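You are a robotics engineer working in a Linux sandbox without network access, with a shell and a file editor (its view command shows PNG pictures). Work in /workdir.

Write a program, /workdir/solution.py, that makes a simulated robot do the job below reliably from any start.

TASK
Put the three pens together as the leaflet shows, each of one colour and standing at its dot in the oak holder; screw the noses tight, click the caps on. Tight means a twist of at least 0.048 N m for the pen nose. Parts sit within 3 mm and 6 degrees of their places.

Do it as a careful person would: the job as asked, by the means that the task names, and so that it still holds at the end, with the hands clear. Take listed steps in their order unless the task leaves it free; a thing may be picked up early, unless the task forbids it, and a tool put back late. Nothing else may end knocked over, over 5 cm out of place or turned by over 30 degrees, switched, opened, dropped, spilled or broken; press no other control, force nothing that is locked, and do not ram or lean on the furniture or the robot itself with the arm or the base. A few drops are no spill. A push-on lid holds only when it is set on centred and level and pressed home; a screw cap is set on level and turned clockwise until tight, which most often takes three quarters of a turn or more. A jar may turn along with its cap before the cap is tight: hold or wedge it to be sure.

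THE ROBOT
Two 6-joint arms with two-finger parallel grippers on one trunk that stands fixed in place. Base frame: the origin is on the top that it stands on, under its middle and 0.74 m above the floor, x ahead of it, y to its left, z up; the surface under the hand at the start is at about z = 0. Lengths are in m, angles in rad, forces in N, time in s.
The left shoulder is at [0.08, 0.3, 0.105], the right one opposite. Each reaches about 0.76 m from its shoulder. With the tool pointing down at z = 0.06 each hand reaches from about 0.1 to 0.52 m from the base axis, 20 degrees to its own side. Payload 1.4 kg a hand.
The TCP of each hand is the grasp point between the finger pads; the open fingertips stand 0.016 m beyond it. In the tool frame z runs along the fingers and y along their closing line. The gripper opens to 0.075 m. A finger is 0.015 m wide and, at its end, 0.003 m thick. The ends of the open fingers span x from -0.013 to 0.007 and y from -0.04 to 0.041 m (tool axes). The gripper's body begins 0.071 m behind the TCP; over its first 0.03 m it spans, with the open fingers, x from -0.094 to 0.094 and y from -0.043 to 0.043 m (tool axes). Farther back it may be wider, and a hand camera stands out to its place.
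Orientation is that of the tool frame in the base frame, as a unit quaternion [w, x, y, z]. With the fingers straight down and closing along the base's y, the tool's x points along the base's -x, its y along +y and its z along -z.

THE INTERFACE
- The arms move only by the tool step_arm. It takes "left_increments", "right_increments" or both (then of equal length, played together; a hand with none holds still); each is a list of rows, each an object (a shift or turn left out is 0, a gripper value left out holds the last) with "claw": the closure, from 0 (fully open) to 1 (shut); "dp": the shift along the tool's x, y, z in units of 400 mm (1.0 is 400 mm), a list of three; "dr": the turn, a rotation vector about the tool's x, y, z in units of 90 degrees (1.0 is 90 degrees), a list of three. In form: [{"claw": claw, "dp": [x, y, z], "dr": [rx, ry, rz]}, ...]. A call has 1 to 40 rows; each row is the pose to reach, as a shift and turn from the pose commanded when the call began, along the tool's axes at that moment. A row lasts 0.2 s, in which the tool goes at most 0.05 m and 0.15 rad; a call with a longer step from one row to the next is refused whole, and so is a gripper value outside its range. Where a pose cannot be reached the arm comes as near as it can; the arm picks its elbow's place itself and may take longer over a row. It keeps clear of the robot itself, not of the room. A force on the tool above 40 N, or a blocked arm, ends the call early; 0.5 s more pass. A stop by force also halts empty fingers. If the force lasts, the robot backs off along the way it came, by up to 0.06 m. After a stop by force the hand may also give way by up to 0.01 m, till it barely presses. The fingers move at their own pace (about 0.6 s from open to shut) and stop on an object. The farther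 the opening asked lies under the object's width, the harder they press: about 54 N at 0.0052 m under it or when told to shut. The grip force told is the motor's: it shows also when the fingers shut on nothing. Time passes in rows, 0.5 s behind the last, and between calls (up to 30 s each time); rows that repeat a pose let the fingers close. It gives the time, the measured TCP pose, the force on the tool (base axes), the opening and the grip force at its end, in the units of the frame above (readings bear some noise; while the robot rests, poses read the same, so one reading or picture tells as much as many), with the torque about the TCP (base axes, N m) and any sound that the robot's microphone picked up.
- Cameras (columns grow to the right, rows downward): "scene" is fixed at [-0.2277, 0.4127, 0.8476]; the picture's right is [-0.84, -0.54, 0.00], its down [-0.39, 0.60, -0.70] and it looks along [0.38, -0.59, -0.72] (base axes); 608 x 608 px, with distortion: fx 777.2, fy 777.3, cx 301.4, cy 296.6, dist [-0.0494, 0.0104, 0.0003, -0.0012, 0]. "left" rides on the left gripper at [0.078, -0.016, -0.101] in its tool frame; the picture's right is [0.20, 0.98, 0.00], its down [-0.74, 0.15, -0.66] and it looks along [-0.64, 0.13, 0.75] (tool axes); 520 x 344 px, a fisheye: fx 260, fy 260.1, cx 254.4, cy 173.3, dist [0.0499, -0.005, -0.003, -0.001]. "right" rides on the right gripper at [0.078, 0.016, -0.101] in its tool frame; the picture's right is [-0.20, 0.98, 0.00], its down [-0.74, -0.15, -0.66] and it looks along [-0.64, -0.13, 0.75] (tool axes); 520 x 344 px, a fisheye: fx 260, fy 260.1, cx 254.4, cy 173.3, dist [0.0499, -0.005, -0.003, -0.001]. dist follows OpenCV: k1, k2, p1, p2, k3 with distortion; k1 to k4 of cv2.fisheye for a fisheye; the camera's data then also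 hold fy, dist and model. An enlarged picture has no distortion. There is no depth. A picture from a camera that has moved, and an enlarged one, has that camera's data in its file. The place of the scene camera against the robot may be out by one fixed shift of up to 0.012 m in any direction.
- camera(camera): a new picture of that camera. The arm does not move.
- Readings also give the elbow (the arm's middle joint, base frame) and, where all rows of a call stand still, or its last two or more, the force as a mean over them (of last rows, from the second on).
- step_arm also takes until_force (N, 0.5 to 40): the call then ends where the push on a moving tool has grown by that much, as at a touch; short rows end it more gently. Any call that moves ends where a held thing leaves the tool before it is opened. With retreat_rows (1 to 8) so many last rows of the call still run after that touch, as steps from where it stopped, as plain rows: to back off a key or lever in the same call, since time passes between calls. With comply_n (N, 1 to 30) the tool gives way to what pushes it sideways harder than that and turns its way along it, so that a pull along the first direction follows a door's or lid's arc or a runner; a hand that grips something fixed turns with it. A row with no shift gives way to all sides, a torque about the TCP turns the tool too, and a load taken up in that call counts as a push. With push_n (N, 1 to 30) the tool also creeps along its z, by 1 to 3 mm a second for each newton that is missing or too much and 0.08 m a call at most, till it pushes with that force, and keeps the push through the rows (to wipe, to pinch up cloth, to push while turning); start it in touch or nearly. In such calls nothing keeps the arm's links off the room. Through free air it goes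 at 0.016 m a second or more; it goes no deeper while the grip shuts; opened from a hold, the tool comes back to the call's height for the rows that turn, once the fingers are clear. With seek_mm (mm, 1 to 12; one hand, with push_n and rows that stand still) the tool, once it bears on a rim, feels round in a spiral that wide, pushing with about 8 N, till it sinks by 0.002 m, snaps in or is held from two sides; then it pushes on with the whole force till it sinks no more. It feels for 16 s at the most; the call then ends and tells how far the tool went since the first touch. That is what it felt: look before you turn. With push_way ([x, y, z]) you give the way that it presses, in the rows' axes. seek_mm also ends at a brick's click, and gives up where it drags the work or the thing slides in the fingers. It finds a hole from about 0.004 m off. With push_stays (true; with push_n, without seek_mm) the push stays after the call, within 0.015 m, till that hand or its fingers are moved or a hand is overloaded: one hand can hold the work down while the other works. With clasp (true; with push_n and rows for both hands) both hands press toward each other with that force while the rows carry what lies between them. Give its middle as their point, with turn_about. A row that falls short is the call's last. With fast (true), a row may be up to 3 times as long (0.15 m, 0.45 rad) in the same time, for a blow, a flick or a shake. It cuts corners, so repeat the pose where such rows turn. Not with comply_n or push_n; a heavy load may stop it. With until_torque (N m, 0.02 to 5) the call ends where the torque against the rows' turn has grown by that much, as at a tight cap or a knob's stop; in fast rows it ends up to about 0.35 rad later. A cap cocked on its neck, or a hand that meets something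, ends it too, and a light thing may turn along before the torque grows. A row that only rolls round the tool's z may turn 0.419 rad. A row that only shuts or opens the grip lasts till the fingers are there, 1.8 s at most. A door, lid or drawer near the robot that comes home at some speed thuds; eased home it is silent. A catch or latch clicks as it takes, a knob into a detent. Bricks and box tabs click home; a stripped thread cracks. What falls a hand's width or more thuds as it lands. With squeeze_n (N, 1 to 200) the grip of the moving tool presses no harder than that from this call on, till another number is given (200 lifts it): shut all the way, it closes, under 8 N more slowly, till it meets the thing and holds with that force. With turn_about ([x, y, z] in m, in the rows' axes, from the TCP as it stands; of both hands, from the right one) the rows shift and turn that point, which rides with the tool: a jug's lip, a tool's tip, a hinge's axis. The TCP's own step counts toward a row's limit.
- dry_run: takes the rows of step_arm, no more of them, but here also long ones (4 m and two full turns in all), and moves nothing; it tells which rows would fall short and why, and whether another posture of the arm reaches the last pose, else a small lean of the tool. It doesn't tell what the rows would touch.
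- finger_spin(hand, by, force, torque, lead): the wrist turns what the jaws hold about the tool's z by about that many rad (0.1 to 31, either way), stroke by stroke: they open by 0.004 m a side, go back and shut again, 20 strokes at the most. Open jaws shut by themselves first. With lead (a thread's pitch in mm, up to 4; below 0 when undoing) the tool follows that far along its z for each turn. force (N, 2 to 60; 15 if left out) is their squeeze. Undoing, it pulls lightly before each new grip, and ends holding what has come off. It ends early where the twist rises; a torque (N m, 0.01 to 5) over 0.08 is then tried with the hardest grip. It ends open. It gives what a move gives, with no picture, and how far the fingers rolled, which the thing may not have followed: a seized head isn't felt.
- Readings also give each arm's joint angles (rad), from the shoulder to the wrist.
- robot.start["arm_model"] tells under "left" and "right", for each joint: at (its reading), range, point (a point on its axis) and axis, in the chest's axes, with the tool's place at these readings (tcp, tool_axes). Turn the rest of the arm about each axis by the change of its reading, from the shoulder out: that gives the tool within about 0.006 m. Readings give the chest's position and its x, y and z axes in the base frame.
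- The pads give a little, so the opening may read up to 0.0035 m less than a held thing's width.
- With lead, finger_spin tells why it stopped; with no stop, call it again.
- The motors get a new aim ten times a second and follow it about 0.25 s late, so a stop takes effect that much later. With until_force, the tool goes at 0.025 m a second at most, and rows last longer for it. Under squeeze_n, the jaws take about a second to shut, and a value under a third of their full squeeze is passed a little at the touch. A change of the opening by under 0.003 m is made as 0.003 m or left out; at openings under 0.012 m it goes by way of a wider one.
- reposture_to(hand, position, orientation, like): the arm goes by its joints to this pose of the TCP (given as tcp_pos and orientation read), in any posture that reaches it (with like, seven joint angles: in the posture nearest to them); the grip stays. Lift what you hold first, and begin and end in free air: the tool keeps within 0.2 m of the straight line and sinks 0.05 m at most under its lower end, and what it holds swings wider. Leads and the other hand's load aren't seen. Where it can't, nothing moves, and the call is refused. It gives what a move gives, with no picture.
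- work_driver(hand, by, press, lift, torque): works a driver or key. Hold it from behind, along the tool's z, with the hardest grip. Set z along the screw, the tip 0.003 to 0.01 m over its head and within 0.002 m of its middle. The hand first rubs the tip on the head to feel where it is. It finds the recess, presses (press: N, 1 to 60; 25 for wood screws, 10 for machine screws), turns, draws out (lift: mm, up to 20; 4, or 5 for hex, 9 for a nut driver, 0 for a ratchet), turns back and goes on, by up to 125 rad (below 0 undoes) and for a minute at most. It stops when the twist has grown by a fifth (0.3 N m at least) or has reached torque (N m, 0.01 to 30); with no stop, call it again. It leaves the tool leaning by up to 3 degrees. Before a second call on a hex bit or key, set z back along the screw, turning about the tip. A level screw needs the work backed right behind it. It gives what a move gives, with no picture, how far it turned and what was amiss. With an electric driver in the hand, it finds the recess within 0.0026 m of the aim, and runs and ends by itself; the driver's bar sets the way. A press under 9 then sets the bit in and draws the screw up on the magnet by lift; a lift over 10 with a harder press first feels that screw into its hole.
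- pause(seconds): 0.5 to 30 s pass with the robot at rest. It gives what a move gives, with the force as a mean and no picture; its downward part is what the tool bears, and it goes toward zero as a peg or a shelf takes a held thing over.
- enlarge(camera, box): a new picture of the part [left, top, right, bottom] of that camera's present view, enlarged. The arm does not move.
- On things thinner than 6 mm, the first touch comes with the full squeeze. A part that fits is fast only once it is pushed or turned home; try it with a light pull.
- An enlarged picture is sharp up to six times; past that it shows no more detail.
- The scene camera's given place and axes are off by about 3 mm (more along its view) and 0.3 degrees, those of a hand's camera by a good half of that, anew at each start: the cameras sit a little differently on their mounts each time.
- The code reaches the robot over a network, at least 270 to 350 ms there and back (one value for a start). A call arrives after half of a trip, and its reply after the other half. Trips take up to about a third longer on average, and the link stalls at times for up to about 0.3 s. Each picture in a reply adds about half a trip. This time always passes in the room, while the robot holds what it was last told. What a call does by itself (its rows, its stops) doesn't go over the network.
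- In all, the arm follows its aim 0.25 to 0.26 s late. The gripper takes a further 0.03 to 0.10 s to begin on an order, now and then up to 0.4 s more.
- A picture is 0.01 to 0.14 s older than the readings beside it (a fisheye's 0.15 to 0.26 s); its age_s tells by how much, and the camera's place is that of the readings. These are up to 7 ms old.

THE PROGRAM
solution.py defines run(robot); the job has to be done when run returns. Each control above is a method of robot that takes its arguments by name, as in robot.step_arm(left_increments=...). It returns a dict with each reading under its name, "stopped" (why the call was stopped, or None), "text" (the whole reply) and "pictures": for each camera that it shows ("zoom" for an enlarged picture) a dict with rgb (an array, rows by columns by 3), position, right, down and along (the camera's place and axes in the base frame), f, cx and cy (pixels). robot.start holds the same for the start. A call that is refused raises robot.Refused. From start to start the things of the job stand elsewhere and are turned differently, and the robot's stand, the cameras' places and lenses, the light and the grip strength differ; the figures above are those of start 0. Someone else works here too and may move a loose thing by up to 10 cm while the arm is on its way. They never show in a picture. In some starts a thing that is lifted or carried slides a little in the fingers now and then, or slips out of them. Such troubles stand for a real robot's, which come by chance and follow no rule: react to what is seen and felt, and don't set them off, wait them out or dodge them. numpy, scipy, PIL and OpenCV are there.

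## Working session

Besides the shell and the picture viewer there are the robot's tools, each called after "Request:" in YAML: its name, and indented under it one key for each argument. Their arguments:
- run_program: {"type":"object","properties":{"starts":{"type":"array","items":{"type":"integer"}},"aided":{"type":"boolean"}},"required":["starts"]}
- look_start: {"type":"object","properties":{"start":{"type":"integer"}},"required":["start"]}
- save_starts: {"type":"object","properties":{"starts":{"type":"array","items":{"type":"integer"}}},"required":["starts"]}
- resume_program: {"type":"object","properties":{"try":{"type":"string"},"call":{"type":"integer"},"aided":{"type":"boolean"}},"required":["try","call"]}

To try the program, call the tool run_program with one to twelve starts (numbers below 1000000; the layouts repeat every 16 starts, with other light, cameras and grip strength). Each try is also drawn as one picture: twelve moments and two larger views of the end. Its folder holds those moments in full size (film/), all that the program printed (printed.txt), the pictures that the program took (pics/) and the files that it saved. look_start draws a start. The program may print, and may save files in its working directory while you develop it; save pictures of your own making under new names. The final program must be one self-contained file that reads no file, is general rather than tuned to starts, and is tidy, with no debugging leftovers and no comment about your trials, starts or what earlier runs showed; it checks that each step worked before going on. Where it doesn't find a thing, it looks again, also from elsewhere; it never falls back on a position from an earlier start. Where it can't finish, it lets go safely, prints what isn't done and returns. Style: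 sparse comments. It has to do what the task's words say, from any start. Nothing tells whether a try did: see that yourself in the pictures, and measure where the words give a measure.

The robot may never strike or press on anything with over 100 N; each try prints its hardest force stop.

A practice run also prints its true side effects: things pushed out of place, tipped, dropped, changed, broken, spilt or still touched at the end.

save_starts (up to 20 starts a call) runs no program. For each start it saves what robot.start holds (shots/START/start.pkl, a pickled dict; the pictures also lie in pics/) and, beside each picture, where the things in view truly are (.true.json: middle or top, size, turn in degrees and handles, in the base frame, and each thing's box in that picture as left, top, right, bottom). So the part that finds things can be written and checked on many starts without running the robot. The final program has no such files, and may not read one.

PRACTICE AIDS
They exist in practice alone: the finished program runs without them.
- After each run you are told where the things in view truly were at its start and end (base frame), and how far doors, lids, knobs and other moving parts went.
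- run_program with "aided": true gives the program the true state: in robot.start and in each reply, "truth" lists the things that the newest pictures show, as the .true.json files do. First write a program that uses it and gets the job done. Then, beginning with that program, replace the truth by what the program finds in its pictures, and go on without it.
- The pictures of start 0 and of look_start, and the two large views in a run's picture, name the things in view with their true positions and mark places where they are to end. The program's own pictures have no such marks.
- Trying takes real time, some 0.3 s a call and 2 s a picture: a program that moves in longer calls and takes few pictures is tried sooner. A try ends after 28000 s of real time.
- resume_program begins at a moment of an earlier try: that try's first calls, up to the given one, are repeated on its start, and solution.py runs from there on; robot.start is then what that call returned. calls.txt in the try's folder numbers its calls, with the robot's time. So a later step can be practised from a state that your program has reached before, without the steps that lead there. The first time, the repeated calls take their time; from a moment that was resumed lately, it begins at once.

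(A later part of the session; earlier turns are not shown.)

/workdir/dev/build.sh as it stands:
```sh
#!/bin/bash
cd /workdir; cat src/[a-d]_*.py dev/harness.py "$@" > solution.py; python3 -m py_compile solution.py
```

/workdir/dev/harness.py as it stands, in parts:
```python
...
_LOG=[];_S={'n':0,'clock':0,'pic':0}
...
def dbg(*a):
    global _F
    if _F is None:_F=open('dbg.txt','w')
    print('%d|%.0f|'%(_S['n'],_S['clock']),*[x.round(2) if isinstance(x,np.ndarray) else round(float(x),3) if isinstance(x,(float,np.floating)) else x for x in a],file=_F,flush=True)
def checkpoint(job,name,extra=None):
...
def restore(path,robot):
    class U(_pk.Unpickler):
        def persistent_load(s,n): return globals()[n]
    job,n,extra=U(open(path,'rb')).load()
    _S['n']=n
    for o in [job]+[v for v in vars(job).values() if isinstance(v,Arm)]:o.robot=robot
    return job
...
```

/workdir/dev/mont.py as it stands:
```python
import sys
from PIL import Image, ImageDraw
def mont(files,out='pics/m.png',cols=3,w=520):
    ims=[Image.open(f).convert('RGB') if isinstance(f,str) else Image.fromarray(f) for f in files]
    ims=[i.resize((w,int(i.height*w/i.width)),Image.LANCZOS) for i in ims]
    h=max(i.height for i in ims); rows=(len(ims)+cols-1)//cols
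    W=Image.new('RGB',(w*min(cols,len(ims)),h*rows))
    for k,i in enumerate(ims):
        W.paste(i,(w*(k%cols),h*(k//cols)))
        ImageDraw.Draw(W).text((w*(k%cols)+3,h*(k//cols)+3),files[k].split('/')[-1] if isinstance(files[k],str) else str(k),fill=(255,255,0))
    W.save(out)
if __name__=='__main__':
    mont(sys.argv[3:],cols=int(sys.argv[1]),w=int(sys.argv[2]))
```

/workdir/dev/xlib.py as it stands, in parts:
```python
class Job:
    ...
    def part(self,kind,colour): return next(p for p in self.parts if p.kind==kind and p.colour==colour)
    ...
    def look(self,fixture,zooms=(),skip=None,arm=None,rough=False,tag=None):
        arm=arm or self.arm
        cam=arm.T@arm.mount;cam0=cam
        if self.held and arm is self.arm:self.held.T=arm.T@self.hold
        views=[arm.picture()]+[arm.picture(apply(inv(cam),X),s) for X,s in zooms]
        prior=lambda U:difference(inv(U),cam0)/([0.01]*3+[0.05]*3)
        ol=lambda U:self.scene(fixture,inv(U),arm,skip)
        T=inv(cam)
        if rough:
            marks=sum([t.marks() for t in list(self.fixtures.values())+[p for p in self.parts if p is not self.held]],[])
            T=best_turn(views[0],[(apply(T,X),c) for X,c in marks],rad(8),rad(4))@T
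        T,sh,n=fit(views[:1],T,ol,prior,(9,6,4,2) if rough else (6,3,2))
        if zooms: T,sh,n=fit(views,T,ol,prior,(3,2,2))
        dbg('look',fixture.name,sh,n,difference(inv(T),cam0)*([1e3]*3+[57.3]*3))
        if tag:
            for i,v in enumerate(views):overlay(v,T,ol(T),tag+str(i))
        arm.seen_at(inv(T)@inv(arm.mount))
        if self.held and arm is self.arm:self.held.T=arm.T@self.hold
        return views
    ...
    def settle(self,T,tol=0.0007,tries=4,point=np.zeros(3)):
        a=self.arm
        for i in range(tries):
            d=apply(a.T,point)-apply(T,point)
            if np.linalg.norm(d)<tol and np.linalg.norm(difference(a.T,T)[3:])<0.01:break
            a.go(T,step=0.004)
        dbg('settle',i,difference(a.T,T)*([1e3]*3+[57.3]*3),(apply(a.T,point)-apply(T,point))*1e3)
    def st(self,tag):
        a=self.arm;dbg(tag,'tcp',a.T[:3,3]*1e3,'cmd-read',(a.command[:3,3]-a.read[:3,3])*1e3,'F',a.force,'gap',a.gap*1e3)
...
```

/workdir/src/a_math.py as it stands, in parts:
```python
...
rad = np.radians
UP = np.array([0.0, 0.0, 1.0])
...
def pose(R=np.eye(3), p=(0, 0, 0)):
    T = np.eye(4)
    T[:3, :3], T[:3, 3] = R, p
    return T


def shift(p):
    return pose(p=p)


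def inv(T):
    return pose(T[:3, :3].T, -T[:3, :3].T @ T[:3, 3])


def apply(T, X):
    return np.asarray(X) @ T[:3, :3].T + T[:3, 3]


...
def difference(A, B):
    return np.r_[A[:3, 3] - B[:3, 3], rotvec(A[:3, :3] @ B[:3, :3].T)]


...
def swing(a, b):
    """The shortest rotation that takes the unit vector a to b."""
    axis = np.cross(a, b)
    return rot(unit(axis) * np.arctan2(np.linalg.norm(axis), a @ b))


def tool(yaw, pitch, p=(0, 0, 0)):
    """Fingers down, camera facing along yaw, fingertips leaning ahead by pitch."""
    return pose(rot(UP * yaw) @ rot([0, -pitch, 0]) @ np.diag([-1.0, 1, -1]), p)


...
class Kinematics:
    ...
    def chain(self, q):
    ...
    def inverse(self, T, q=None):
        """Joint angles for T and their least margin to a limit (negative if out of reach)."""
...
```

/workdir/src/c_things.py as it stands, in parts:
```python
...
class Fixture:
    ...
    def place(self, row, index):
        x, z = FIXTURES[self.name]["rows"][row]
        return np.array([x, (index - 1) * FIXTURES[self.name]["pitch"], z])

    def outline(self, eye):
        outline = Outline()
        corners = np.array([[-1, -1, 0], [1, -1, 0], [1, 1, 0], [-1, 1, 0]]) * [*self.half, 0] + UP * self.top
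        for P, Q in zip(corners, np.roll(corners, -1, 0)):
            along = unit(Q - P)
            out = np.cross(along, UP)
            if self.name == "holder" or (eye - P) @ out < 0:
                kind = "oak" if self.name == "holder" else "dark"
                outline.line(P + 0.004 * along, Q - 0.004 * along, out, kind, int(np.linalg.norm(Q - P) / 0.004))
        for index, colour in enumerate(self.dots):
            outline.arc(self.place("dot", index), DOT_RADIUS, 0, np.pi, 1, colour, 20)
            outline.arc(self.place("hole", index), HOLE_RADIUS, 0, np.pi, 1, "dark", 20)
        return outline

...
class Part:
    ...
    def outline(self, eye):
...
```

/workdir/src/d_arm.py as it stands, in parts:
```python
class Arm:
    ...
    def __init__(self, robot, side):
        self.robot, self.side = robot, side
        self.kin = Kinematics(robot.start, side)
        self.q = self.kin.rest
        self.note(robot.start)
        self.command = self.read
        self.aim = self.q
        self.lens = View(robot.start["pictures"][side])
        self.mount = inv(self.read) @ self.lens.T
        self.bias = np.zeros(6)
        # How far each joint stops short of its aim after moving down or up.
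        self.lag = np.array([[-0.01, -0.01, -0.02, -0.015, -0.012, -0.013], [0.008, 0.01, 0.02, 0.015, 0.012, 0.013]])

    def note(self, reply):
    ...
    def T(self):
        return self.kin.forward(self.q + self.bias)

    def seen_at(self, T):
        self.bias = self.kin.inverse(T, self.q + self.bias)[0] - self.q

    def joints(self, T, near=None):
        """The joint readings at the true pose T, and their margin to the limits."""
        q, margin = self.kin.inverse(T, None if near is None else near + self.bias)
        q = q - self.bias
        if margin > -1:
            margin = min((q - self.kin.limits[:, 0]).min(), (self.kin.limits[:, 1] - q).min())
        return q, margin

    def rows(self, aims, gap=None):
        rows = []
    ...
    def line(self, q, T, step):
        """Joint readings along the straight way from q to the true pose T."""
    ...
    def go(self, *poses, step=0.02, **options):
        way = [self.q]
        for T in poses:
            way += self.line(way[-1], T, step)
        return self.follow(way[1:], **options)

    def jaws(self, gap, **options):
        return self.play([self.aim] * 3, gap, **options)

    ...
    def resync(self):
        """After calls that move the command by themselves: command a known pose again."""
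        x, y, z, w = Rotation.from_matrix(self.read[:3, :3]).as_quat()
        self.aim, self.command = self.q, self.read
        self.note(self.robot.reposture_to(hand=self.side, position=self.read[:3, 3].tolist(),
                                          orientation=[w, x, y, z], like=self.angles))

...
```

```bash
cd /workdir; cat runs/010_start9/dbg.txt; python3 - <<'E'
import pickle
s,l=pickle.load(open('runs/010_start9/log.pkl','rb'))
for n,name,k,r in l[-5:]:print(n,name,r['clock'],r['right_tcp_pos'],r['right_wrist_force'],r['right_joint angles'])
E
```

```text
9|0| hole -0.225   0     .    .    .  -30  -15    0   15   30   45   60   75   90    .    .    .
18|0| hole -0.225  10     .    .    .  -30  -15    0   15    .    .    .   75   90    .    .    .
27|0| hole -0.225  20     .    .    .  -30  -15    0    .    .    .    .   75    .    .    .    .
42|0| hole -0.225 -10   -75  -60  -45  -30  -15    0   15   30   45   60   75   90  105  120  135
57|0| hole -0.16   0   -75  -60  -45  -30  -15    0   15   30   45   60   75   90  105  120  135
69|0| hole -0.16  10     .    .    .  -30  -15    0   15   30   45   60   75   90  105    .    .
79|0| hole -0.16  20     .    .    .    .  -15    0   15   30    .    .   75   90    .    .    .
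94|0| hole -0.16 -10   -75  -60  -45  -30  -15    0   15   30   45   60   75   90  105  120  135
108|0| hole -0.095   0     .  -60  -45  -30  -15    0   15   30   45   60   75   90  105  120  135
120|0| hole -0.095  10     .    .    .  -30  -15    0   15   30   45   60   75   90  105  120  135
131|0| hole -0.095  20     .    .    .    .  -15    0   15   30   45   60   75   90  105    .    .
145|0| hole -0.095 -10     .  -60  -45  -30  -15    0   15   30   45   60   75   90  105  120  135
160|0| rack 0.217 -0.445   0  -135 -120 -105  -90  -75  -60  -45  -30  -15    0   15   30   45   60   75
175|0| rack 0.217 -0.445  10  -135 -120 -105  -90  -75  -60  -45  -30  -15    0   15   30   45   60   75
189|0| rack 0.217 -0.445  20  -135 -120 -105  -90  -75  -60  -45  -30  -15    0   15   30   45   60    .
203|0| rack 0.153 -0.445   0  -135 -120 -105  -90  -75  -60  -45  -30  -15    0   15   30   45   60    .
218|0| rack 0.217 -0.395   0  -135 -120 -105  -90  -75  -60  -45  -30  -15    0   15   30   45   60   75
233|0| rack 0.217 -0.395  10  -135 -120 -105  -90  -75  -60  -45  -30  -15    0   15   30   45   60   75
248|0| rack 0.217 -0.395  20  -135 -120 -105  -90  -75  -60  -45    .    .    0   15   30   45   60   75
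263|0| rack 0.153 -0.395   0     . -120 -105  -90  -75    .    .    .    .    0   15   30   45    .    .
278|0| rack 0.217 -0.345   0  -135 -120 -105  -90  -75  -60  -45  -30  -15    0   15   30   45   60   75
293|0| rack 0.217 -0.345  10  -135 -120 -105  -90  -75  -60  -45  -30    .    .   15   30   45   60   75
307|0| rack 0.217 -0.345  20     . -120 -105  -90  -75  -60  -45    .    .    .    .   30   45   60   75
322|0| rack 0.153 -0.345   0     .    .    .    .    .  -60    .    .    .    .    .    .    .    .    .
323|115| a tcp [ 201.1 -521.4  148.6] cmd-read [ 6.82 -2.04  8.93] F [-0.3 -1.6 -2.1] gap 74.9
324|116| b tcp [ 202.8 -520.9  147.9] cmd-read [ 2.18  1.78 -5.31] F [ 0.1 -1.9  2.3] gap 74.9
325|117| resync tcp [ 202.4 -521.1  148. ] cmd-read [ 0.4  0.2 -0.1] F [0.2 0.1 0.1] gap 74.9
326|119| up tcp [ 201.9 -520.2  168.8] cmd-read [ 0.37 -1.24  0.78] F [-2.   3.9 -3.1] gap 74.9
327|120| down tcp [ 201.2 -519.9  147. ] cmd-read [-0.34  0.69  0.99] F [ 2.2 -4.   1.9] gap 74.9
323 step_arm 114.7 [0.2011, -0.5214, 0.1486] [-0.3, -1.6, -2.1] [-0.981, -0.023, 0.0, 1.737, 1.276, 1.492, -0.45]
324 step_arm 116.1 [0.2028, -0.5209, 0.1479] [0.1, -1.9, 2.3] [-0.976, -0.019, 0.0, 1.738, 1.272, 1.492, -0.445]
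325 reposture_to 117.2 [0.2024, -0.5211, 0.148] [0.2, 0.1, 0.1] [-0.976, -0.021, 0.0, 1.738, 1.272, 1.492, -0.447]
326 step_arm 118.7 [0.2019, -0.5202, 0.1688] [-2.0, 3.9, -3.1] [-0.976, -0.016, 0.0, 1.649, 1.353, 1.492, -0.445]
327 step_arm 120.1 [0.2012, -0.5199, 0.147] [2.2, -4.0, 1.9] [-0.977, -0.028, 0.0, 1.751, 1.267, 1.494, -0.447]
```

```bash
cd /workdir; cat > dev/xlib2.py <<'E'
def pick(job,p,yaw,pitch,high=0.075,gap=0.032,squeeze=200):
    a=job.arm;rack=p.fixture
    G=tool(rad(yaw),rad(pitch),apply(p.T,UP*p.grip))
    over=p.length-p.grip+0.024
    a.go(shift(UP*max(high,over))@G,gap=gap);job.look(rack,rough=True)
    a.go(shift(UP*over)@G,step=0.008);job.look(rack);job.settle(shift(UP*over)@G,0.0015)
    a.go(shift(UP*0.015)@G,step=0.008);job.look(rack)
    a.go(G,step=0.004);job.look(rack);job.settle(G,0.001);job.st('pre')
    a.jaws(0,squeeze_n=squeeze);job.st('shut')
    v=job.look(rack,[(apply(p.T,UP*(p.grip-0.02)),110)],skip=p,tag='shut')
    job.held=p;job.hold=inv(a.T)@p.T;dbg('hold',job.hold[:3,3]*1e3,job.hold[:3,2],'axis at tcp',apply(job.hold,UP*p.grip)*1e3)
    a.go(shift(UP*0.03)@a.T,step=0.005);job.st('lift');p.shown[0]=0
def carry_pose(job,yaw,pitch,X):
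    R=tool(rad(yaw),rad(pitch))[:3,:3];R=swing(R@job.hold[:3,2],UP)@R
    return pose(R,X-R@job.hold[:3,3])
def push(job,n,rows=3,way=-UP,**k):
    a=job.arm
    w=(a.T[:3,:3].T@way).tolist()
    r=a.note(a.robot.step_arm(right_increments=[{'dp':[0,0,0]}]*rows,push_n=n,push_way=w,**k))
    a.aim,a.command=a.q,a.read
    return r
def hover(job,X,yaw,pitch,tag):
    a=job.arm;p=job.held
    W=lambda h:carry_pose(job,yaw,pitch,X+UP*h)
    a.go(W(0.02));job.look(job.holder,rough=True)
    a.go(W(0.004),step=0.004);job.look(job.holder);job.settle(W(0.004),0.0007,point=job.hold[:3,3])
    job.look(job.holder,[(X+UP*0.005,110)],tag=tag);dbg('off',(p.T[:3,3]-X)*1e3)
def seek(job,X,n,mm,tag):
    p=job.held
    r=push(job,n,seek_mm=mm);job.st('seek')
    job.look(job.holder,[(X+UP*0.005,110)],tag=tag);dbg('off',(p.T[:3,3]-X)*1e3)
def release(job,T,up,gap=0.032):
    a=job.arm;p=job.held
    a.resync();job.st('resync')
    a.jaws(gap);job.st('open');job.held=None;p.T=T;p.fixture=job.holder
    a.go(shift(UP*up)@a.T,step=0.008);job.st('up')
E
cat > dev/x3.py <<'E'
def devrun(robot):
    job=Job(robot);a=job.arm
    a.go(tool(rad(-30),rad(10),[0.2,-0.52,0.15]),tool(rad(10),rad(10),[0.25,-0.3,0.14]),tool(rad(50),rad(20),[0.22,-0.12,0.15]))
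    job.look(job.holder,rough=True)
    c='blue';H=apply(job.holder.T,job.holder.place('hole',2));B=H*[1,1,0]+UP*0.0055
    p=barrel=job.part('barrel',c);pick(job,p,85,20)
    a.go(shift(UP*0.085)@a.T);a.go(carry_pose(job,30,20,H+UP*0.08))
    hover(job,H,30,20,'hb');seek(job,H,12,4,'sb');release(job,shift(B),0.08);p.shown[0]=0.029
    checkpoint(job,'a')
    a.go(tool(rad(70),rad(20),[0.19,-0.05,0.16]))
    p=job.part('refill',c);pick(job,p,85,20)
    a.go(shift(UP*0.07)@a.T);S=B+UP*0.076
    hover(job,S,30,20,'hr');checkpoint(job,'b');seek(job,S,10,3,'sr');release(job,shift(B+UP*0.002),0.06);p.shown[0]=0.074
    job.look(job.holder,[(S,130)],tag='r')
    checkpoint(job,'c')
E
bash dev/build.sh dev/xlib.py dev/xlib2.py dev/x3.py
```

```text
(no output)
```

Request:
run_program:
  starts: [9]

```text
start 9: the program ran to its end; ended at 118 s after 63 calls; force stops 0; side effects: none; picture: runs/011_start9/film.png
truly, at the start (base frame, m): pen barrel middle [0.217, 0.075, 0.043], turned -90.0 degrees; pen refill middle [0.153, 0.025, 0.057], turned -90.0 degrees; pen barrel middle [0.217, 0.025, 0.043], turned -90.0 degrees; pen refill middle [0.153, 0.075, 0.057], turned -90.0 degrees; pen barrel middle [0.217, 0.125, 0.043], turned -90.0 degrees; pen refill middle [0.153, 0.125, 0.057], turned -90.0 degrees; pen nose middle [0.153, -0.445, 0.03], turned -90.0 degrees; pen cap middle [0.218, -0.395, 0.042], turned -90.0 degrees; pen nose middle [0.153, -0.345, 0.03], turned -90.0 degrees; pen cap middle [0.218, -0.345, 0.042], turned -90.0 degrees; pen nose middle [0.153, -0.395, 0.03], turned -90.0 degrees; pen cap middle [0.218, -0.445, 0.042], turned -90.0 degrees; leaflet middle [0.475, -0.056, 0.133], turned -97.0 degrees; magazine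 file middle [0.475, -0.68, 0.155], turned -92.0 degrees
truly, at the end (base frame, m): pen barrel middle [0.193, -0.095, 0.044], turned -147.0 degrees; pen refill middle [0.188, -0.025, 0.003], turned -73.0 degrees; pen barrel middle [0.217, 0.025, 0.043], turned -90.0 degrees; pen refill middle [0.153, 0.075, 0.057], turned -90.0 degrees; pen barrel middle [0.217, 0.125, 0.043], turned -90.0 degrees; pen refill middle [0.153, 0.125, 0.057], turned -90.0 degrees; pen nose middle [0.153, -0.345, 0.03], turned -90.0 degrees; pen cap middle [0.218, -0.345, 0.042], turned -90.0 degrees; leaflet middle [0.475, -0.056, 0.133], turned -97.0 degrees
```

```bash
cd /workdir; d=$(ls -d runs/* | tail -1); cat $d/dbg.txt; ls $d
```

```text
2|7| look holder 0.986 73 [-3.9   3.52 -4.44  1.63 -0.64 -0.81]
4|11| look barrel rack 0.913 232 [ 1.54  1.07 -5.44 -0.36 -0.26 -0.3 ]
6|13| look barrel rack 0.915 270 [-0.46  1.35 -0.08 -0.14 -0.11  0.2 ]
6|13| settle 0 [-0.11  0.53  0.57 -0.37  0.08  0.3 ] [-0.11  0.53  0.57]
8|16| look barrel rack 0.953 305 [ 0.27  1.13  0.23 -0.09 -0.1   0.32]
10|19| look barrel rack 0.931 283 [-0.   -0.31  0.31  0.02  0.13 -0.09]
11|21| settle 1 [-0.11 -0.    0.5   0.13 -0.07  0.1 ] [-0.11 -0.    0.5 ]
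11|21| pre tcp [216.89  75.    61.5 ] cmd-read [ 0.56 -0.48 -6.63] F [-1.  -2.2  0.5] gap 32.0
12|22| shut tcp [217.19  75.    61.1 ] cmd-read [ 0.26 -0.48 -6.23] F [-1.8 -2.5  0.8] gap 11.8
14|22| look barrel rack 0.896 224 [ 0.31 -0.14  0.05 -0.04  0.09  0.  ]
14|22| hold [19.03  0.46 52.71] [-0.34 -0.   -0.94] axis at tcp [-0.13  0.4   0.09]
15|26| lift tcp [217.91  73.88  84.9 ] cmd-read [ 0.65  2.02 15.2 ] F [-0.6 -1.8 -3.7] gap 11.8
19|34| look holder 0.913 188 [-3.97 -0.57  2.68  0.43 -0.12 -0.1 ]
21|37| look holder 0.911 174 [ 0.43 -0.78 -0.43 -0.17 -0.13 -0.01]
22|39| settle 1 [ 0.49  0.03  0.11 -0.03  0.01  0.21] [0.47 0.01 0.11]
24|39| look holder 0.908 218 [ 0.75  0.48 -0.68 -0.16 -0.1  -0.33]
24|39| off [ 1.67 -0.44  3.49]
25|53|   <step_arm> stopped in row 3 (right hand): it sank and bears again, or is held from two sides; the commanded pose is now the measured one ['the right tool went since the first touch: [0.0025, 0.0036, -0.028]', 'stopped in row 3 (right hand): it sank and bears again, or is held from two sides; the commanded pose is now the measured one']
25|53| seek tcp [194.84 -96.1   61.45] cmd-read [0. 0. 0.] F [ 0.1 -1.8  4.3] gap 11.8
27|53| look holder 0.826 199 [ 0.26 -0.26  0.72  0.15  0.18  0.17]
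27|53| off [  0.61  -0.18 -28.56]
28|55| resync tcp [194.47 -95.9   62.26] cmd-read [ 0.3  0.  -0.3] F [ 1.1 -0.1  1.6] gap 11.8
29|57| open tcp [194.47 -95.9   62.26] cmd-read [ 0.3 -0.  -0.3] F [0.4 0.1 0.3] gap 31.7
30|60| up tcp [195.08 -96.12 142.12] cmd-read [0.47 2.05 2.62] F [-0.9 -4.  -3.3] gap 31.7
30|60| CHECKPOINT a call 30
33|66| look barrel rack 0.981 212 [ 1.29  2.3  -3.32 -0.07 -0.15 -0.05]
35|68| look barrel rack 0.95 209 [-0.11  0.71  0.3  -0.27 -0.02  0.05]
36|70| settle 1 [ 0.9  -0.08 -0.86 -0.18 -0.11  0.04] [ 0.9  -0.08 -0.86]
38|72| look barrel rack 0.976 202 [ 0.15  0.17 -0.32  0.11 -0.15  0.22]
40|75| look barrel rack 0.99 203 [-0.07 -0.1  -0.31  0.13 -0.08 -0.03]
40|75| settle 0 [-0.61  0.33  0.58  0.47 -0.08  0.11] [-0.61  0.33  0.58]
40|75| pre tcp [152.39  25.33  75.58] cmd-read [-1.83 -0.73 -8.93] F [-0.4 -1.3  1.7] gap 31.7
41|77| shut tcp [153.5   24.94  74.98] cmd-read [-2.93 -0.33 -8.33] F [-0.7 -1.3  3.4] gap 4.2
43|77| look barrel rack 0.988 81 [-3.51 -0.98  9.94 -1.08  1.47 -0.99]
43|77| hold [22.47 -4.36 73.92] [-0.33  0.02 -0.94] axis at tcp [-0.54 -2.81  7.83]
44|81| lift tcp [149.71  22.22 113.11] cmd-read [ 1.    2.85 12.49] F [ 0.6 -0.9 -3.6] gap 4.2
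47|86| look holder 0.894 126 [ 2.35 -0.48 -5.18  0.97 -0.37  1.2 ]
49|89| look holder 0.956 172 [-0.04 -0.61 -1.08 -0.06 -0.3  -0.39]
53|96| settle 3 [-0.19 -0.02  0.11 -0.07  0.06  0.15] [-0.26 -0.1   0.1 ]
55|96| look holder 0.829 223 [ 1.32  0.09 -0.55 -0.08  0.15  0.04]
55|96| off [ 0.64 -0.16  3.23]
55|96| CHECKPOINT b call 55
56|110|   <step_arm> stopped in row 3 (right hand): it sank and bears again, or is held from two sides; the commanded pose is now the measured one ['the right tool went since the first touch: [-0.0065, -0.0064, -0.0378]', 'stopped in row 3 (right hand): it sank and bears again, or is held from two sides; the commanded pose is now the measured one']
56|110| seek tcp [184.26 -97.55 103.7 ] cmd-read [0. 0. 0.] F [-0.7 -0.4  2. ] gap 4.2
58|110| look holder 0.781 246 [-1.15  0.96 -0.52 -0.25 -0.48 -0.22]
58|110| off [ -2.8   -2.65 -54.77]
59|113| resync tcp [184.15 -97.46 103.95] cmd-read [-0.3  0.2 -0.1] F [-0.3 -0.9 -0.5] gap 4.2
60|114| open tcp [184.25 -97.46 103.95] cmd-read [-0.4  0.2 -0.1] F [-0.4  0.9  0.4] gap 32.3
61|117| up tcp [184.7  -98.05 162.1 ] cmd-read [0.55 1.63 3.46] F [-2.4 -3.9 -3.3] gap 32.3
63|117| look holder 0.884 258 [-0.81 -1.27  0.14  0.36  0.13  0.27]
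63|117| CHECKPOINT c call 63
calls.txt
ck_a.pkl
ck_b.pkl
ck_c.pkl
dbg.txt
film
film.png
log.pkl
ov_0014_shut0.jpg
ov_0014_shut1.jpg
ov_0024_hb0.jpg
ov_0024_hb1.jpg
ov_0027_sb0.jpg
ov_0027_sb1.jpg
ov_0043_shut0.jpg
ov_0043_shut1.jpg
ov_0055_hr0.jpg
ov_0055_hr1.jpg
ov_0058_sr0.jpg
ov_0058_sr1.jpg
ov_0063_r0.jpg
ov_0063_r1.jpg
pics
printed.txt
solution.py
```

```bash
cd /workdir; d=runs/011_start9; python3 dev/mont.py 3 640 $d/ov_0014_shut0.jpg $d/ov_0024_hb1.jpg $d/ov_0027_sb1.jpg $d/ov_0043_shut0.jpg $d/ov_0055_hr0.jpg $d/ov_0055_hr1.jpg
```

```text
(no output)
```

View /workdir/pics/m.png

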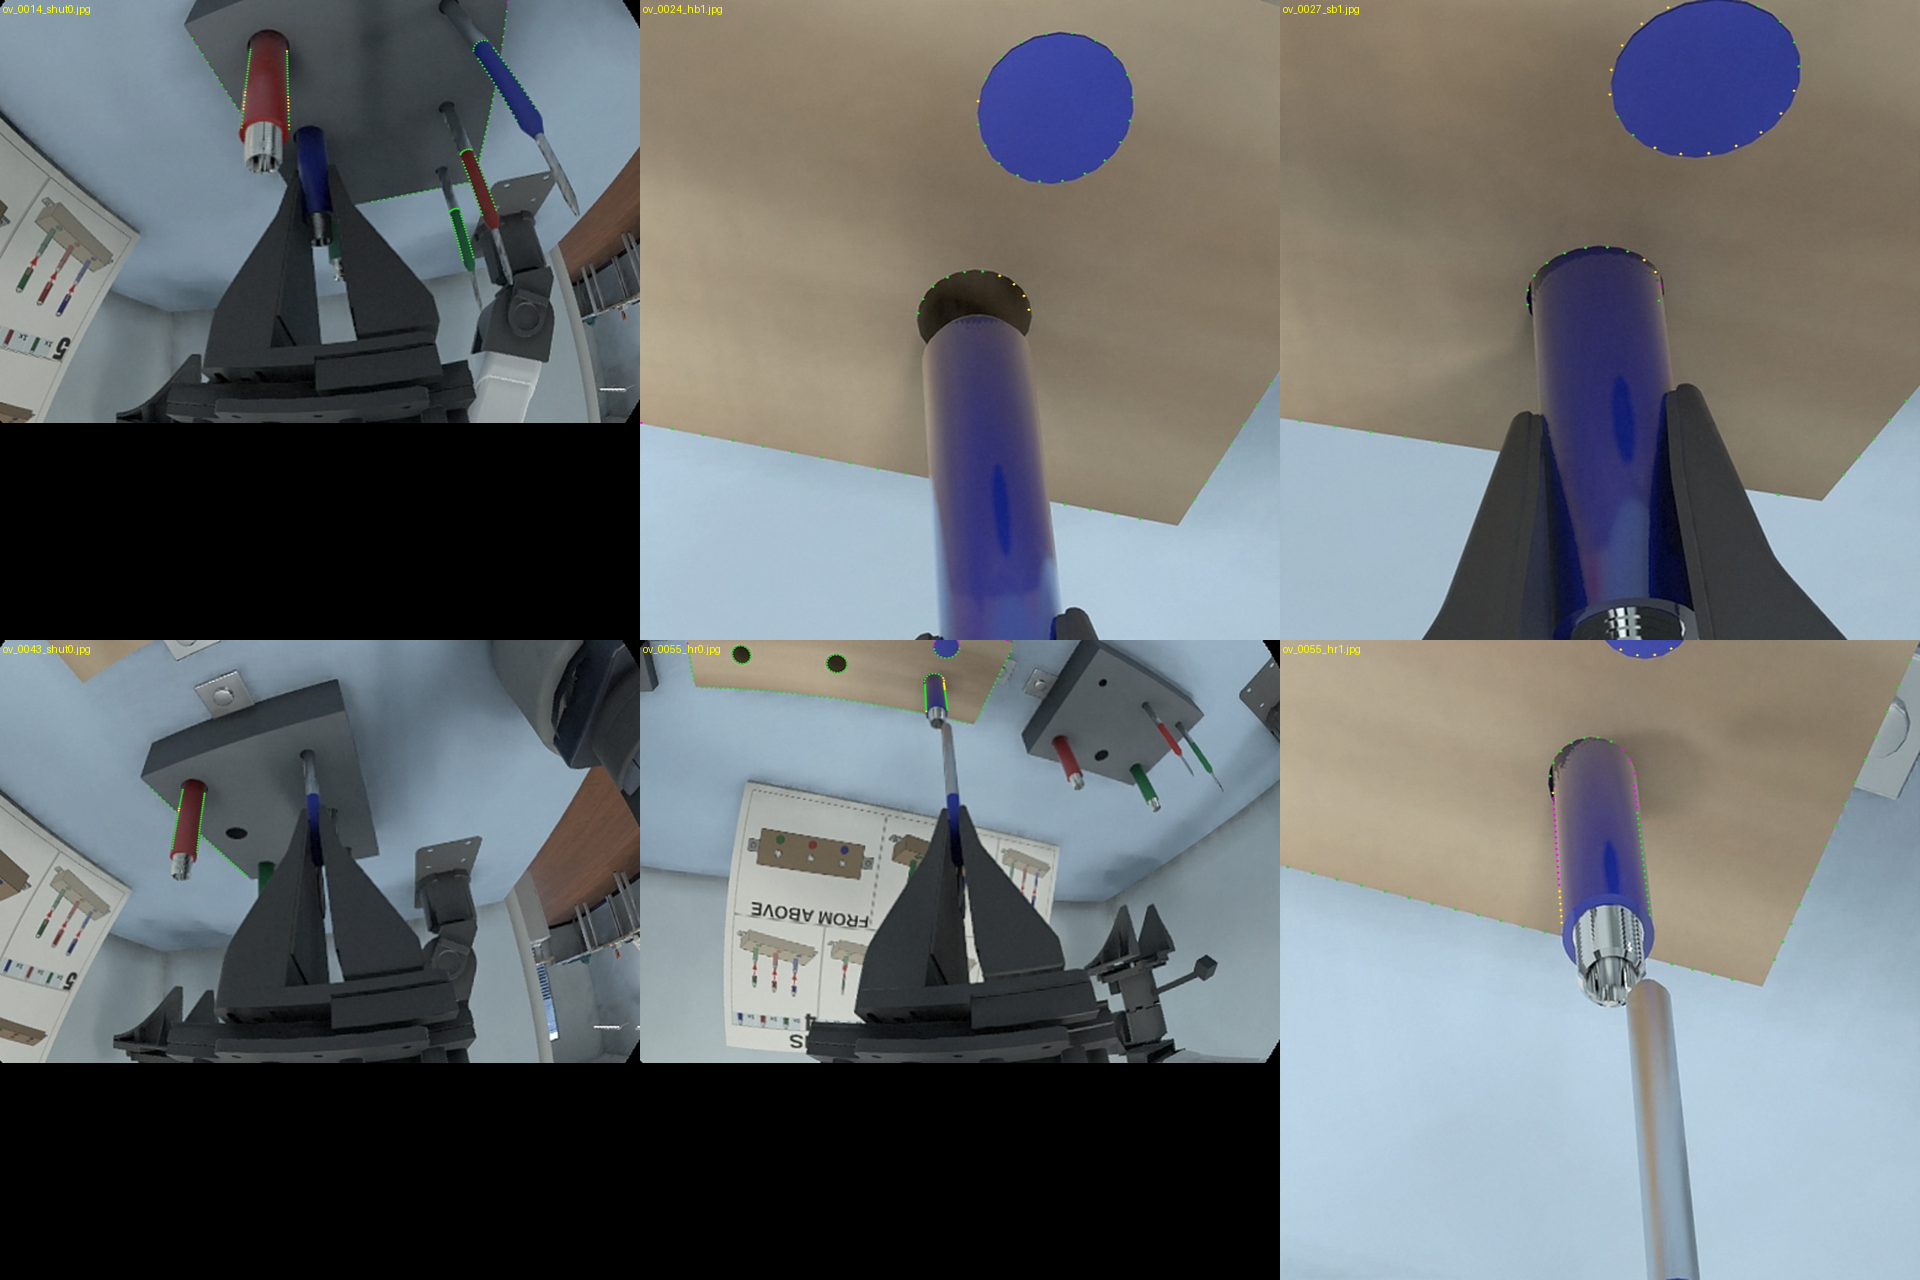

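```bash
cd /workdir; python3 - <<'E'
s=open('src/c_things.py').read()
a=s.index('            if self.name == "holder" or (eye');b=s.index('        for index, colour in enumerate(self.dots)')
s=s[:a]+'''            kind = "oak" if self.name == "holder" else "dark"
            down = UP * self.top * (kind == "dark" and (eye - P) @ out > 0)
            outline.line(P + 0.004 * along - down, Q - 0.004 * along - down, out, kind, int(np.linalg.norm(Q - P) / 0.004))
'''+s[b:]
open('src/c_things.py','w').write(s)
s=open('src/d_arm.py').read()
s=s.replace('''        self.bias = self.kin.inverse(T, self.q + self.bias)[0] - self.q
''','''        self.bias = self.kin.inverse(T, self.q + self.bias)[0] - self.q
        self.last_seen = self.q

    def doubt(self, rough):
        """Weights for the camera's pose error, which grows with the way since it was last seen."""
        T, axes, points = self.kin.chain(self.q + self.bias)
        J = np.vstack([np.cross(axes, (T @ self.mount)[:3, 3] - points).T, axes.T])
        way = 1 if rough else np.abs(self.q - self.last_seen).max()
        spread = min(0.001 + 0.01 * way, 0.012) ** 2 * J @ J.T + np.diag([0.0001 + 0.001 * way] * 3 + [0.0005] * 3) ** 2
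        return np.linalg.inv(np.linalg.cholesky(spread))
''')
s=s.replace('''        self.aim = self.q
        self.lens''','''        self.aim = self.last_seen = self.q
        self.lens''')
open('src/d_arm.py','w').write(s)
s=open('dev/xlib.py').read()
s=s.replace("prior=lambda U:difference(inv(U),cam0)/([0.01]*3+[0.05]*3)","W=arm.doubt(rough);prior=lambda U:W@difference(inv(U),cam0)")
open('dev/xlib.py','w').write(s)
E
cat > dev/x3.py <<'E'
def devrun(robot):
    job=restore('/workdir/runs/011_start9/ck_a.pkl',robot);a=job.arm;a.last_seen=a.q
    c='blue';H=apply(job.holder.T,job.holder.place('hole',2));B=H*[1,1,0]+UP*0.0055
    a.go(tool(rad(70),rad(20),[0.19,-0.05,0.16]))
    p=job.part('refill',c);pick(job,p,85,20)
    a.go(shift(UP*0.07)@a.T);S=B+UP*0.076
    hover(job,S,30,20,'hr');checkpoint(job,'b');seek(job,S,10,3,'sr');release(job,shift(B+UP*0.002),0.06);p.shown[0]=0.074
    job.look(job.holder,[(S,130)],tag='r')
    a.go(tool(rad(10),rad(10),[0.23,-0.2,0.16]),tool(rad(-40),rad(0),[0.23,-0.4,0.14]))
    p=job.part('nose',c);pick(job,p,-60,0,high=0.07)
    a.go(shift(UP*0.06)@a.T,tool(rad(-20),0,[0.24,-0.35,0.145]),tool(rad(10),0,[0.24,-0.2,0.145]))
    X=B+UP*0.108
    W=lambda h:carry_pose(job,15,0,X+UP*h)
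    a.go(W(0.012));job.look(job.holder,rough=True)
    a.go(W(0.004),step=0.004);job.look(job.holder);job.settle(W(0.004),0.0007,point=job.hold[:3,3])
    job.look(job.holder,[(X,110)],tag='hn');dbg('off',(p.T[:3,3]-X)*1e3)
    checkpoint(job,'c')
E
bash dev/build.sh dev/xlib.py dev/xlib2.py dev/x3.py
```

```text
(no output)
```

Request:
resume_program:
  try: "011_start9"
  call: 30

```text
start 9: the program ran to its end; ended at 161 s after 57 calls; force stops 0; side effects: pn nose blue is still touched; picture: runs/012_start9/film.png
truly, at the start (base frame, m): pen barrel middle [0.217, 0.075, 0.043], turned -90.0 degrees; pen refill middle [0.153, 0.025, 0.057], turned -90.0 degrees; pen barrel middle [0.217, 0.025, 0.043], turned -90.0 degrees; pen refill middle [0.153, 0.075, 0.057], turned -90.0 degrees; pen barrel middle [0.217, 0.125, 0.043], turned -90.0 degrees; pen refill middle [0.153, 0.125, 0.057], turned -90.0 degrees; pen nose middle [0.153, -0.445, 0.03], turned -90.0 degrees; pen cap middle [0.218, -0.395, 0.042], turned -90.0 degrees; pen nose middle [0.153, -0.345, 0.03], turned -90.0 degrees; pen cap middle [0.218, -0.345, 0.042], turned -90.0 degrees; pen nose middle [0.153, -0.395, 0.03], turned -90.0 degrees; pen cap middle [0.218, -0.445, 0.042], turned -90.0 degrees; leaflet middle [0.475, -0.056, 0.133], turned -97.0 degrees; magazine file middle [0.475, -0.68, 0.155], turned -92.0 degrees
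truly, at the end (base frame, m): pen barrel middle [0.193, -0.095, 0.044], turned -142.0 degrees; pen refill middle [0.194, -0.094, 0.062], turned -144.0 degrees; pen barrel middle [0.217, 0.025, 0.043], turned -90.0 degrees; pen refill middle [0.153, 0.075, 0.057], turned -90.0 degrees; pen barrel middle [0.217, 0.125, 0.043], turned -90.0 degrees; pen refill middle [0.153, 0.125, 0.057], turned -90.0 degrees; pen nose middle [0.192, -0.093, 0.135], turned -16.0 degrees; pen cap middle [0.218, -0.395, 0.042], turned -90.0 degrees; pen nose middle [0.153, -0.345, 0.03], turned -90.0 degrees; pen cap middle [0.218, -0.345, 0.042], turned -90.0 degrees; pen nose middle [0.153, -0.395, 0.03], turned -90.0 degrees; pen cap middle [0.218, -0.445, 0.042], turned -90.0 degrees; leaflet middle [0.475, -0.056, 0.133], turned -97.0 degrees
```

```bash
cd /workdir; d=$(ls -d runs/* | tail -1); cut -c1-170 $d/dbg.txt; ls $d | grep ov_ | tr '\n' ' '
```

```text
33|66| look barrel rack 0.924 244 [ 0.86  2.29 -3.58 -0.08 -0.21 -0.11]
35|68| look barrel rack 0.932 262 [-0.05  0.18 -0.19 -0.02 -0.03  0.06]
39|74| settle 3 [ 0.2   0.36 -0.12 -0.02  0.06 -0.04] [ 0.2   0.36 -0.12]
41|77| look barrel rack 0.959 258 [ 0.74  0.64 -0.22  0.05 -0.08  0.05]
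43|79| look barrel rack 0.969 253 [ 0.12  0.05  0.07 -0.   -0.02 -0.01]
44|82| settle 1 [ 0.06  0.16 -0.32  0.03 -0.19 -0.02] [ 0.06  0.16 -0.32]
44|82| pre tcp [153.06  25.16  74.68] cmd-read [-1.06 -2.6  -5.08] F [-0.3 -3.2  0.1] gap 31.7
45|83| shut tcp [154.17  24.67  74.58] cmd-read [-2.16 -2.1  -4.98] F [-1.3 -1.6 -0.5] gap 4.2
47|83| look barrel rack 0.841 143 [-0.52  0.18 -0.02  0.01  0.05  0.11]
47|83| hold [23.7   0.64 65.39] [-0.34 -0.   -0.94] axis at tcp [-0.21  0.4  -0.41]
48|87| lift tcp [153.91  24.21 105.24] cmd-read [-0.36  1.8  12.53] F [ 0.4  0.3 -3.8] gap 4.2
51|92| look holder 0.961 149 [-3.7  -2.72  3.87  0.39  0.62  0.29]
53|95| look holder 0.912 156 [ 0.18 -0.29  0.1  -0.02 -0.   -0.17]
54|97| settle 1 [-0.37 -0.62  0.03  0.09 -0.17 -0.06] [-0.16 -0.51  0.03]
56|97| look holder 0.871 222 [ 0.45  0.19 -0.67 -0.06  0.04 -0.06]
56|97| off [ 0.23 -0.57  3.25]
56|97| CHECKPOINT b call 56
57|116|   <step_arm> stopped in row 3 (right hand): it sank and bears again, or is held from two sides; the commanded pose is now the measured one ['the right tool went s
57|116| seek tcp [190.96 -97.85  96.42] cmd-read [0. 0. 0.] F [-0.6  0.4  3.3] gap 4.2
59|116| look holder 0.83 240 [-0.14 -0.04  0.77 -0.19 -0.23  0.16]
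59|116| off [  0.87   0.2  -53.45]
60|118| resync tcp [190.84 -97.72  97.77] cmd-read [ 0.1 -0.1 -0.3] F [-0.2 -0.4  1.1] gap 4.2
61|120| open tcp [190.94 -97.51  97.98] cmd-read [-0.  -0.3 -0.5] F [ 0.5 -0.5  0.8] gap 32.3
62|123| up tcp [191.25 -97.73 156.41] cmd-read [-0.13  0.67  3.37] F [-1.4 -2.8 -3.3] gap 32.3
64|123| look holder 0.871 230 [ 0.46  0.03 -0.46  0.12  0.05 -0.24]
67|131| look cap rack 0.761 290 [-7.01 -7.56 -1.49  0.26 -1.37 -0.47]
69|134| look cap rack 0.858 337 [-0.33 -0.47  0.32 -0.01 -0.22 -0.2 ]
69|134| settle 0 [ 0.66 -0.07  1.07 -0.39 -0.28 -0.22] [ 0.66 -0.07  1.07]
71|136| look cap rack 0.816 314 [-0.38 -0.14 -0.38  0.06 -0.1   0.06]
73|139| look cap rack 0.818 306 [-0.14 -0.21  0.04  0.   -0.15  0.1 ]
74|141| settle 1 [ 0.46 -0.45 -0.15  0.04  0.05 -0.23] [ 0.46 -0.45 -0.15]
74|141| pre tcp [ 153.46 -445.45   32.85] cmd-read [-0.42 -0.42 -1.37] F [-1.7  0.3  0.8] gap 32.3
75|143| shut tcp [ 153.06 -445.43   32.93] cmd-read [-0.02 -0.42 -1.47] F [-1.2  1.  -1. ] gap 10.9
77|143| look cap rack 0.824 299 [ 0.01 -0.03 -0.23  0.03 -0.08  0.03]
77|143| hold [ 0.42  0.01 20.69] [ 0. -0. -1.] axis at tcp [ 0.46 -0.02 -0.31]
78|146| lift tcp [ 153.4  -446.19   61.6 ] cmd-read [ 2.21 -3.17  7.21] F [ 1.   0.3 -3.4] gap 10.9
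81|154| look holder 0.948 275 [-9.57  5.24  0.45 -0.68  0.14  0.04]
83|157| look holder 0.924 268 [-0.58 -0.41 -0.02 -0.18  0.    0.28]
85|160| settle 2 [-0.01  0.53  0.14 -0.04 -0.15 -0.53] [0.05 0.52 0.14]
87|160| look holder 0.845 310 [ 0.59 -0.22 -0.71 -0.17 -0.02 -0.1 ]
87|160| off [ 0.68 -0.21  3.44]
87|160| CHECKPOINT c call 87
ov_0047_shut0.jpg ov_0047_shut1.jpg ov_0056_hr0.jpg ov_0056_hr1.jpg ov_0059_sr0.jpg ov_0059_sr1.jpg ov_0064_r0.jpg ov_0064_r1.jpg ov_0077_shut0.jpg ov_0077_shut1.jpg ov_0087_hn0.jpg ov_0087_hn1.jpg 
```

```bash
cd /workdir; d=runs/012_start9; grep -o "went since.\{45\}" $d/dbg.txt; python3 dev/mont.py 3 560 $d/ov_0056_hr1.jpg $d/ov_0059_sr1.jpg $d/ov_0064_r1.jpg $d/ov_0077_shut1.jpg $d/ov_0087_hn0.jpg $d/ov_0087_hn1.jpg
```

```text
went since the first touch: [-0.0003, 0.0008, -0.0546]'
```

View /workdir/pics/m.png

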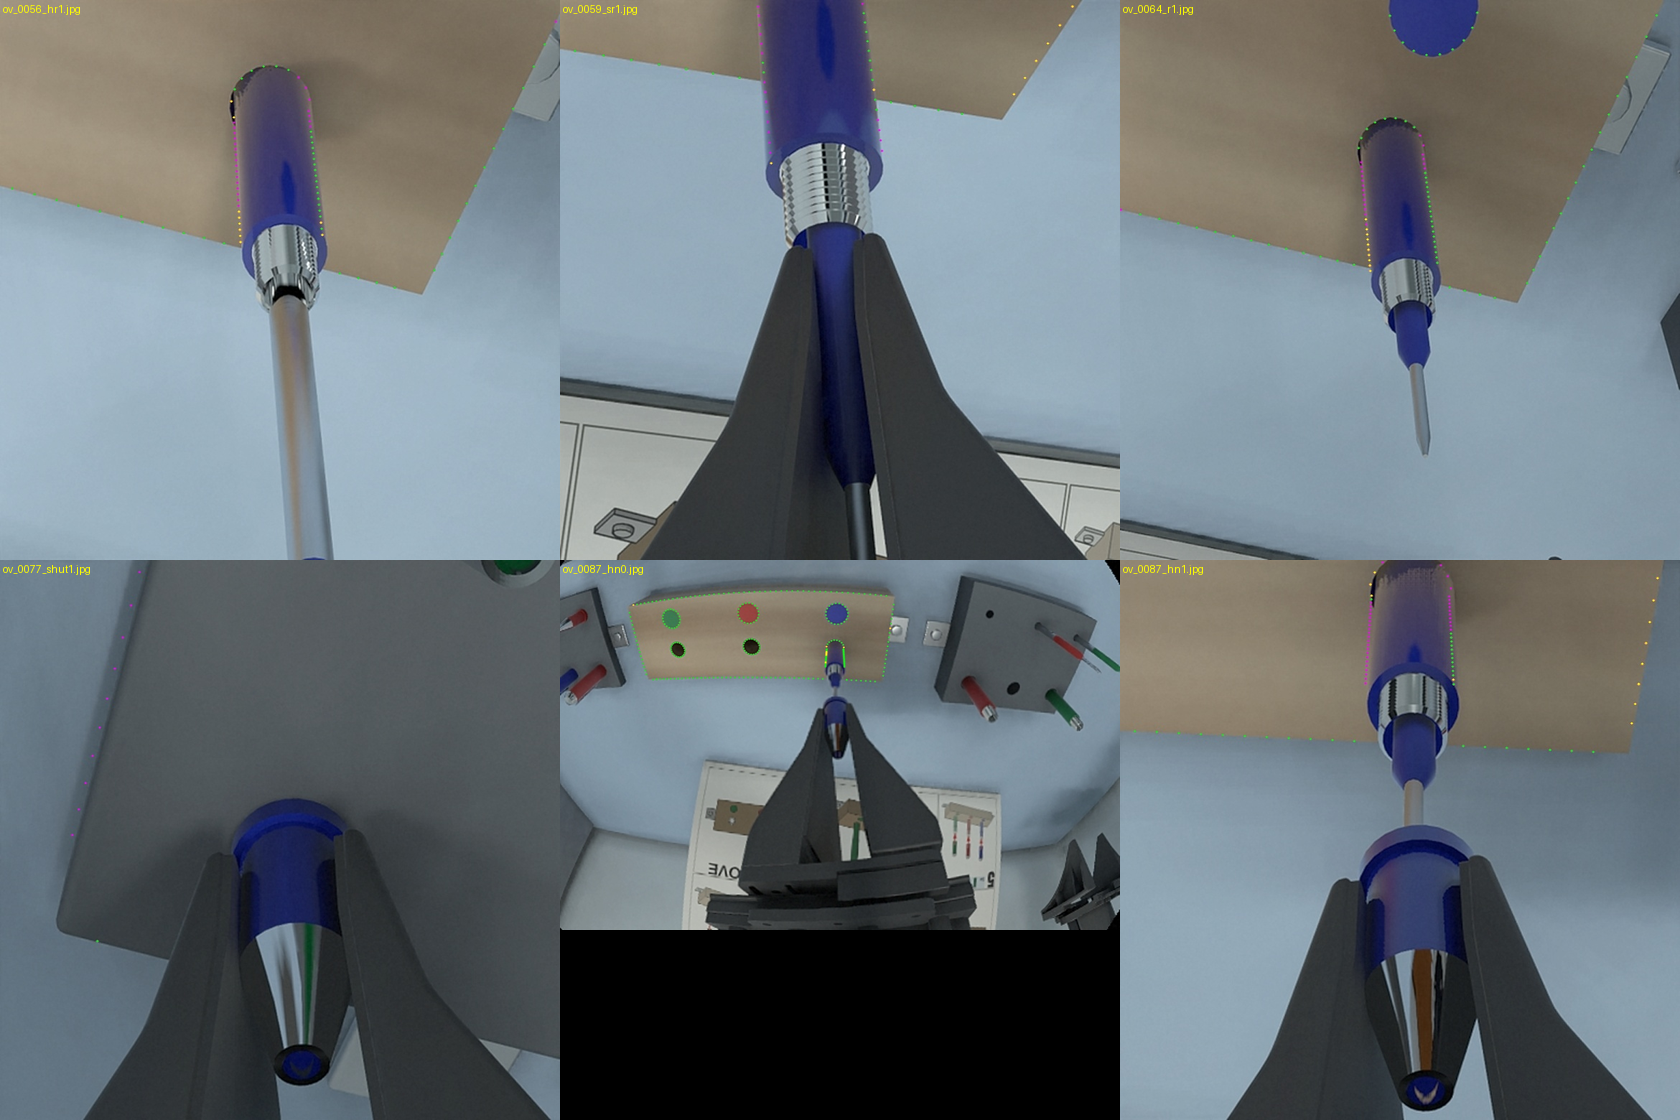

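```bash
cd /workdir; cat > dev/x3.py <<'E'
def truth(tag):
    r=_LOG[-1][-1]
    for t in r.get('truth',[]):
        if abs(t['middle'][1]+0.095)<0.02 and t['middle'][0]<0.25: dbg(tag,{k:v for k,v in t.items() if k not in('box','size')})
def spin(job,**k):
    a=job.arm
    r=a.note(a.robot.finger_spin(hand='right',**k));a.aim,a.command=a.q,a.read;job.st('spin');dbg(r['right_ft_torque'])
def devrun(robot):
    job=restore('/workdir/runs/012_start9/ck_c.pkl',robot);a=job.arm;p=job.held
    c='blue';H=apply(job.holder.T,job.holder.place('hole',2));B=H*[1,1,0]+UP*0.0055
    S=B+UP*0.076
    W=lambda h:carry_pose(job,15,0,S+UP*h)
    a.go(W(0.012),step=0.003);job.look(job.holder);job.st('a');dbg('off',(p.T[:3,3]-S)*1e3)
    a.go(W(0.004),step=0.003);job.look(job.holder,[(S,110)]);job.st('a');dbg('off',(p.T[:3,3]-S)*1e3);truth('t')
    seek(job,S,8,2,'sn');truth('t')
    checkpoint(job,'d')
    for i in range(3):
        spin(job,by=3.0,force=15,torque=0.06,lead=1.0)
        job.look(job.holder,[(S,110)],tag='sp');truth('t')
E
bash dev/build.sh dev/xlib.py dev/xlib2.py dev/x3.py
```

```text
(no output)
```

Request:
resume_program:
  try: "012_start9"
  call: 87
  aided: true

```text
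start 9: the program crashed; ended at 168 s after 5 calls; force stops 0; side effects: pn nose blue is still touched; picture: runs/013_start9/film.png
truly, at the start (base frame, m): pen barrel middle [0.217, 0.075, 0.043], turned -90.0 degrees; pen refill middle [0.153, 0.025, 0.057], turned -90.0 degrees; pen barrel middle [0.217, 0.025, 0.043], turned -90.0 degrees; pen refill middle [0.153, 0.075, 0.057], turned -90.0 degrees; pen barrel middle [0.217, 0.125, 0.043], turned -90.0 degrees; pen refill middle [0.153, 0.125, 0.057], turned -90.0 degrees; pen nose middle [0.153, -0.445, 0.03], turned -90.0 degrees; pen cap middle [0.218, -0.395, 0.042], turned -90.0 degrees; pen nose middle [0.153, -0.345, 0.03], turned -90.0 degrees; pen cap middle [0.218, -0.345, 0.042], turned -90.0 degrees; pen nose middle [0.153, -0.395, 0.03], turned -90.0 degrees; pen cap middle [0.218, -0.445, 0.042], turned -90.0 degrees; leaflet middle [0.475, -0.056, 0.133], turned -97.0 degrees; magazine file middle [0.475, -0.68, 0.155], turned -92.0 degrees
truly, at the end (base frame, m): pen barrel middle [0.193, -0.095, 0.044], turned -142.0 degrees; pen barrel middle [0.217, 0.025, 0.043], turned -90.0 degrees; pen refill middle [0.153, 0.075, 0.057], turned -90.0 degrees; pen barrel middle [0.217, 0.125, 0.043], turned -90.0 degrees; pen refill middle [0.153, 0.125, 0.057], turned -90.0 degrees; pen nose middle [0.191, -0.093, 0.103], turned -15.0 degrees; pen cap middle [0.218, -0.395, 0.042], turned -90.0 degrees; pen nose middle [0.153, -0.345, 0.03], turned -90.0 degrees; pen cap middle [0.218, -0.345, 0.042], turned -90.0 degrees; pen nose middle [0.153, -0.395, 0.03], turned -90.0 degrees; pen cap middle [0.218, -0.445, 0.042], turned -90.0 degrees; leaflet middle [0.475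, -0.056, 0.133], turned -97.0 degrees
Traceback (most recent call last):
  File "solution.py", line 590, in run
    try: devrun(rob)
         ~~~~~~^^^^^
  File "solution.py", line 734, in devrun
    a.go(W(0.004),step=0.003);job.look(job.holder,[(S,110)]);job.st('a');dbg('off',(p.T[:3,3]-S)*1e3);truth('t')
                                                                                                      ~~~~~^^^^^
  File "solution.py", line 724, in truth
    if abs(t['middle'][1]+0.095)<0.02 and t['middle'][0]<0.25: dbg(tag,{k:v for k,v in t.items() if k not in('box','size')})
           ~^^^^^^^^^^
KeyError: 'middle'
```

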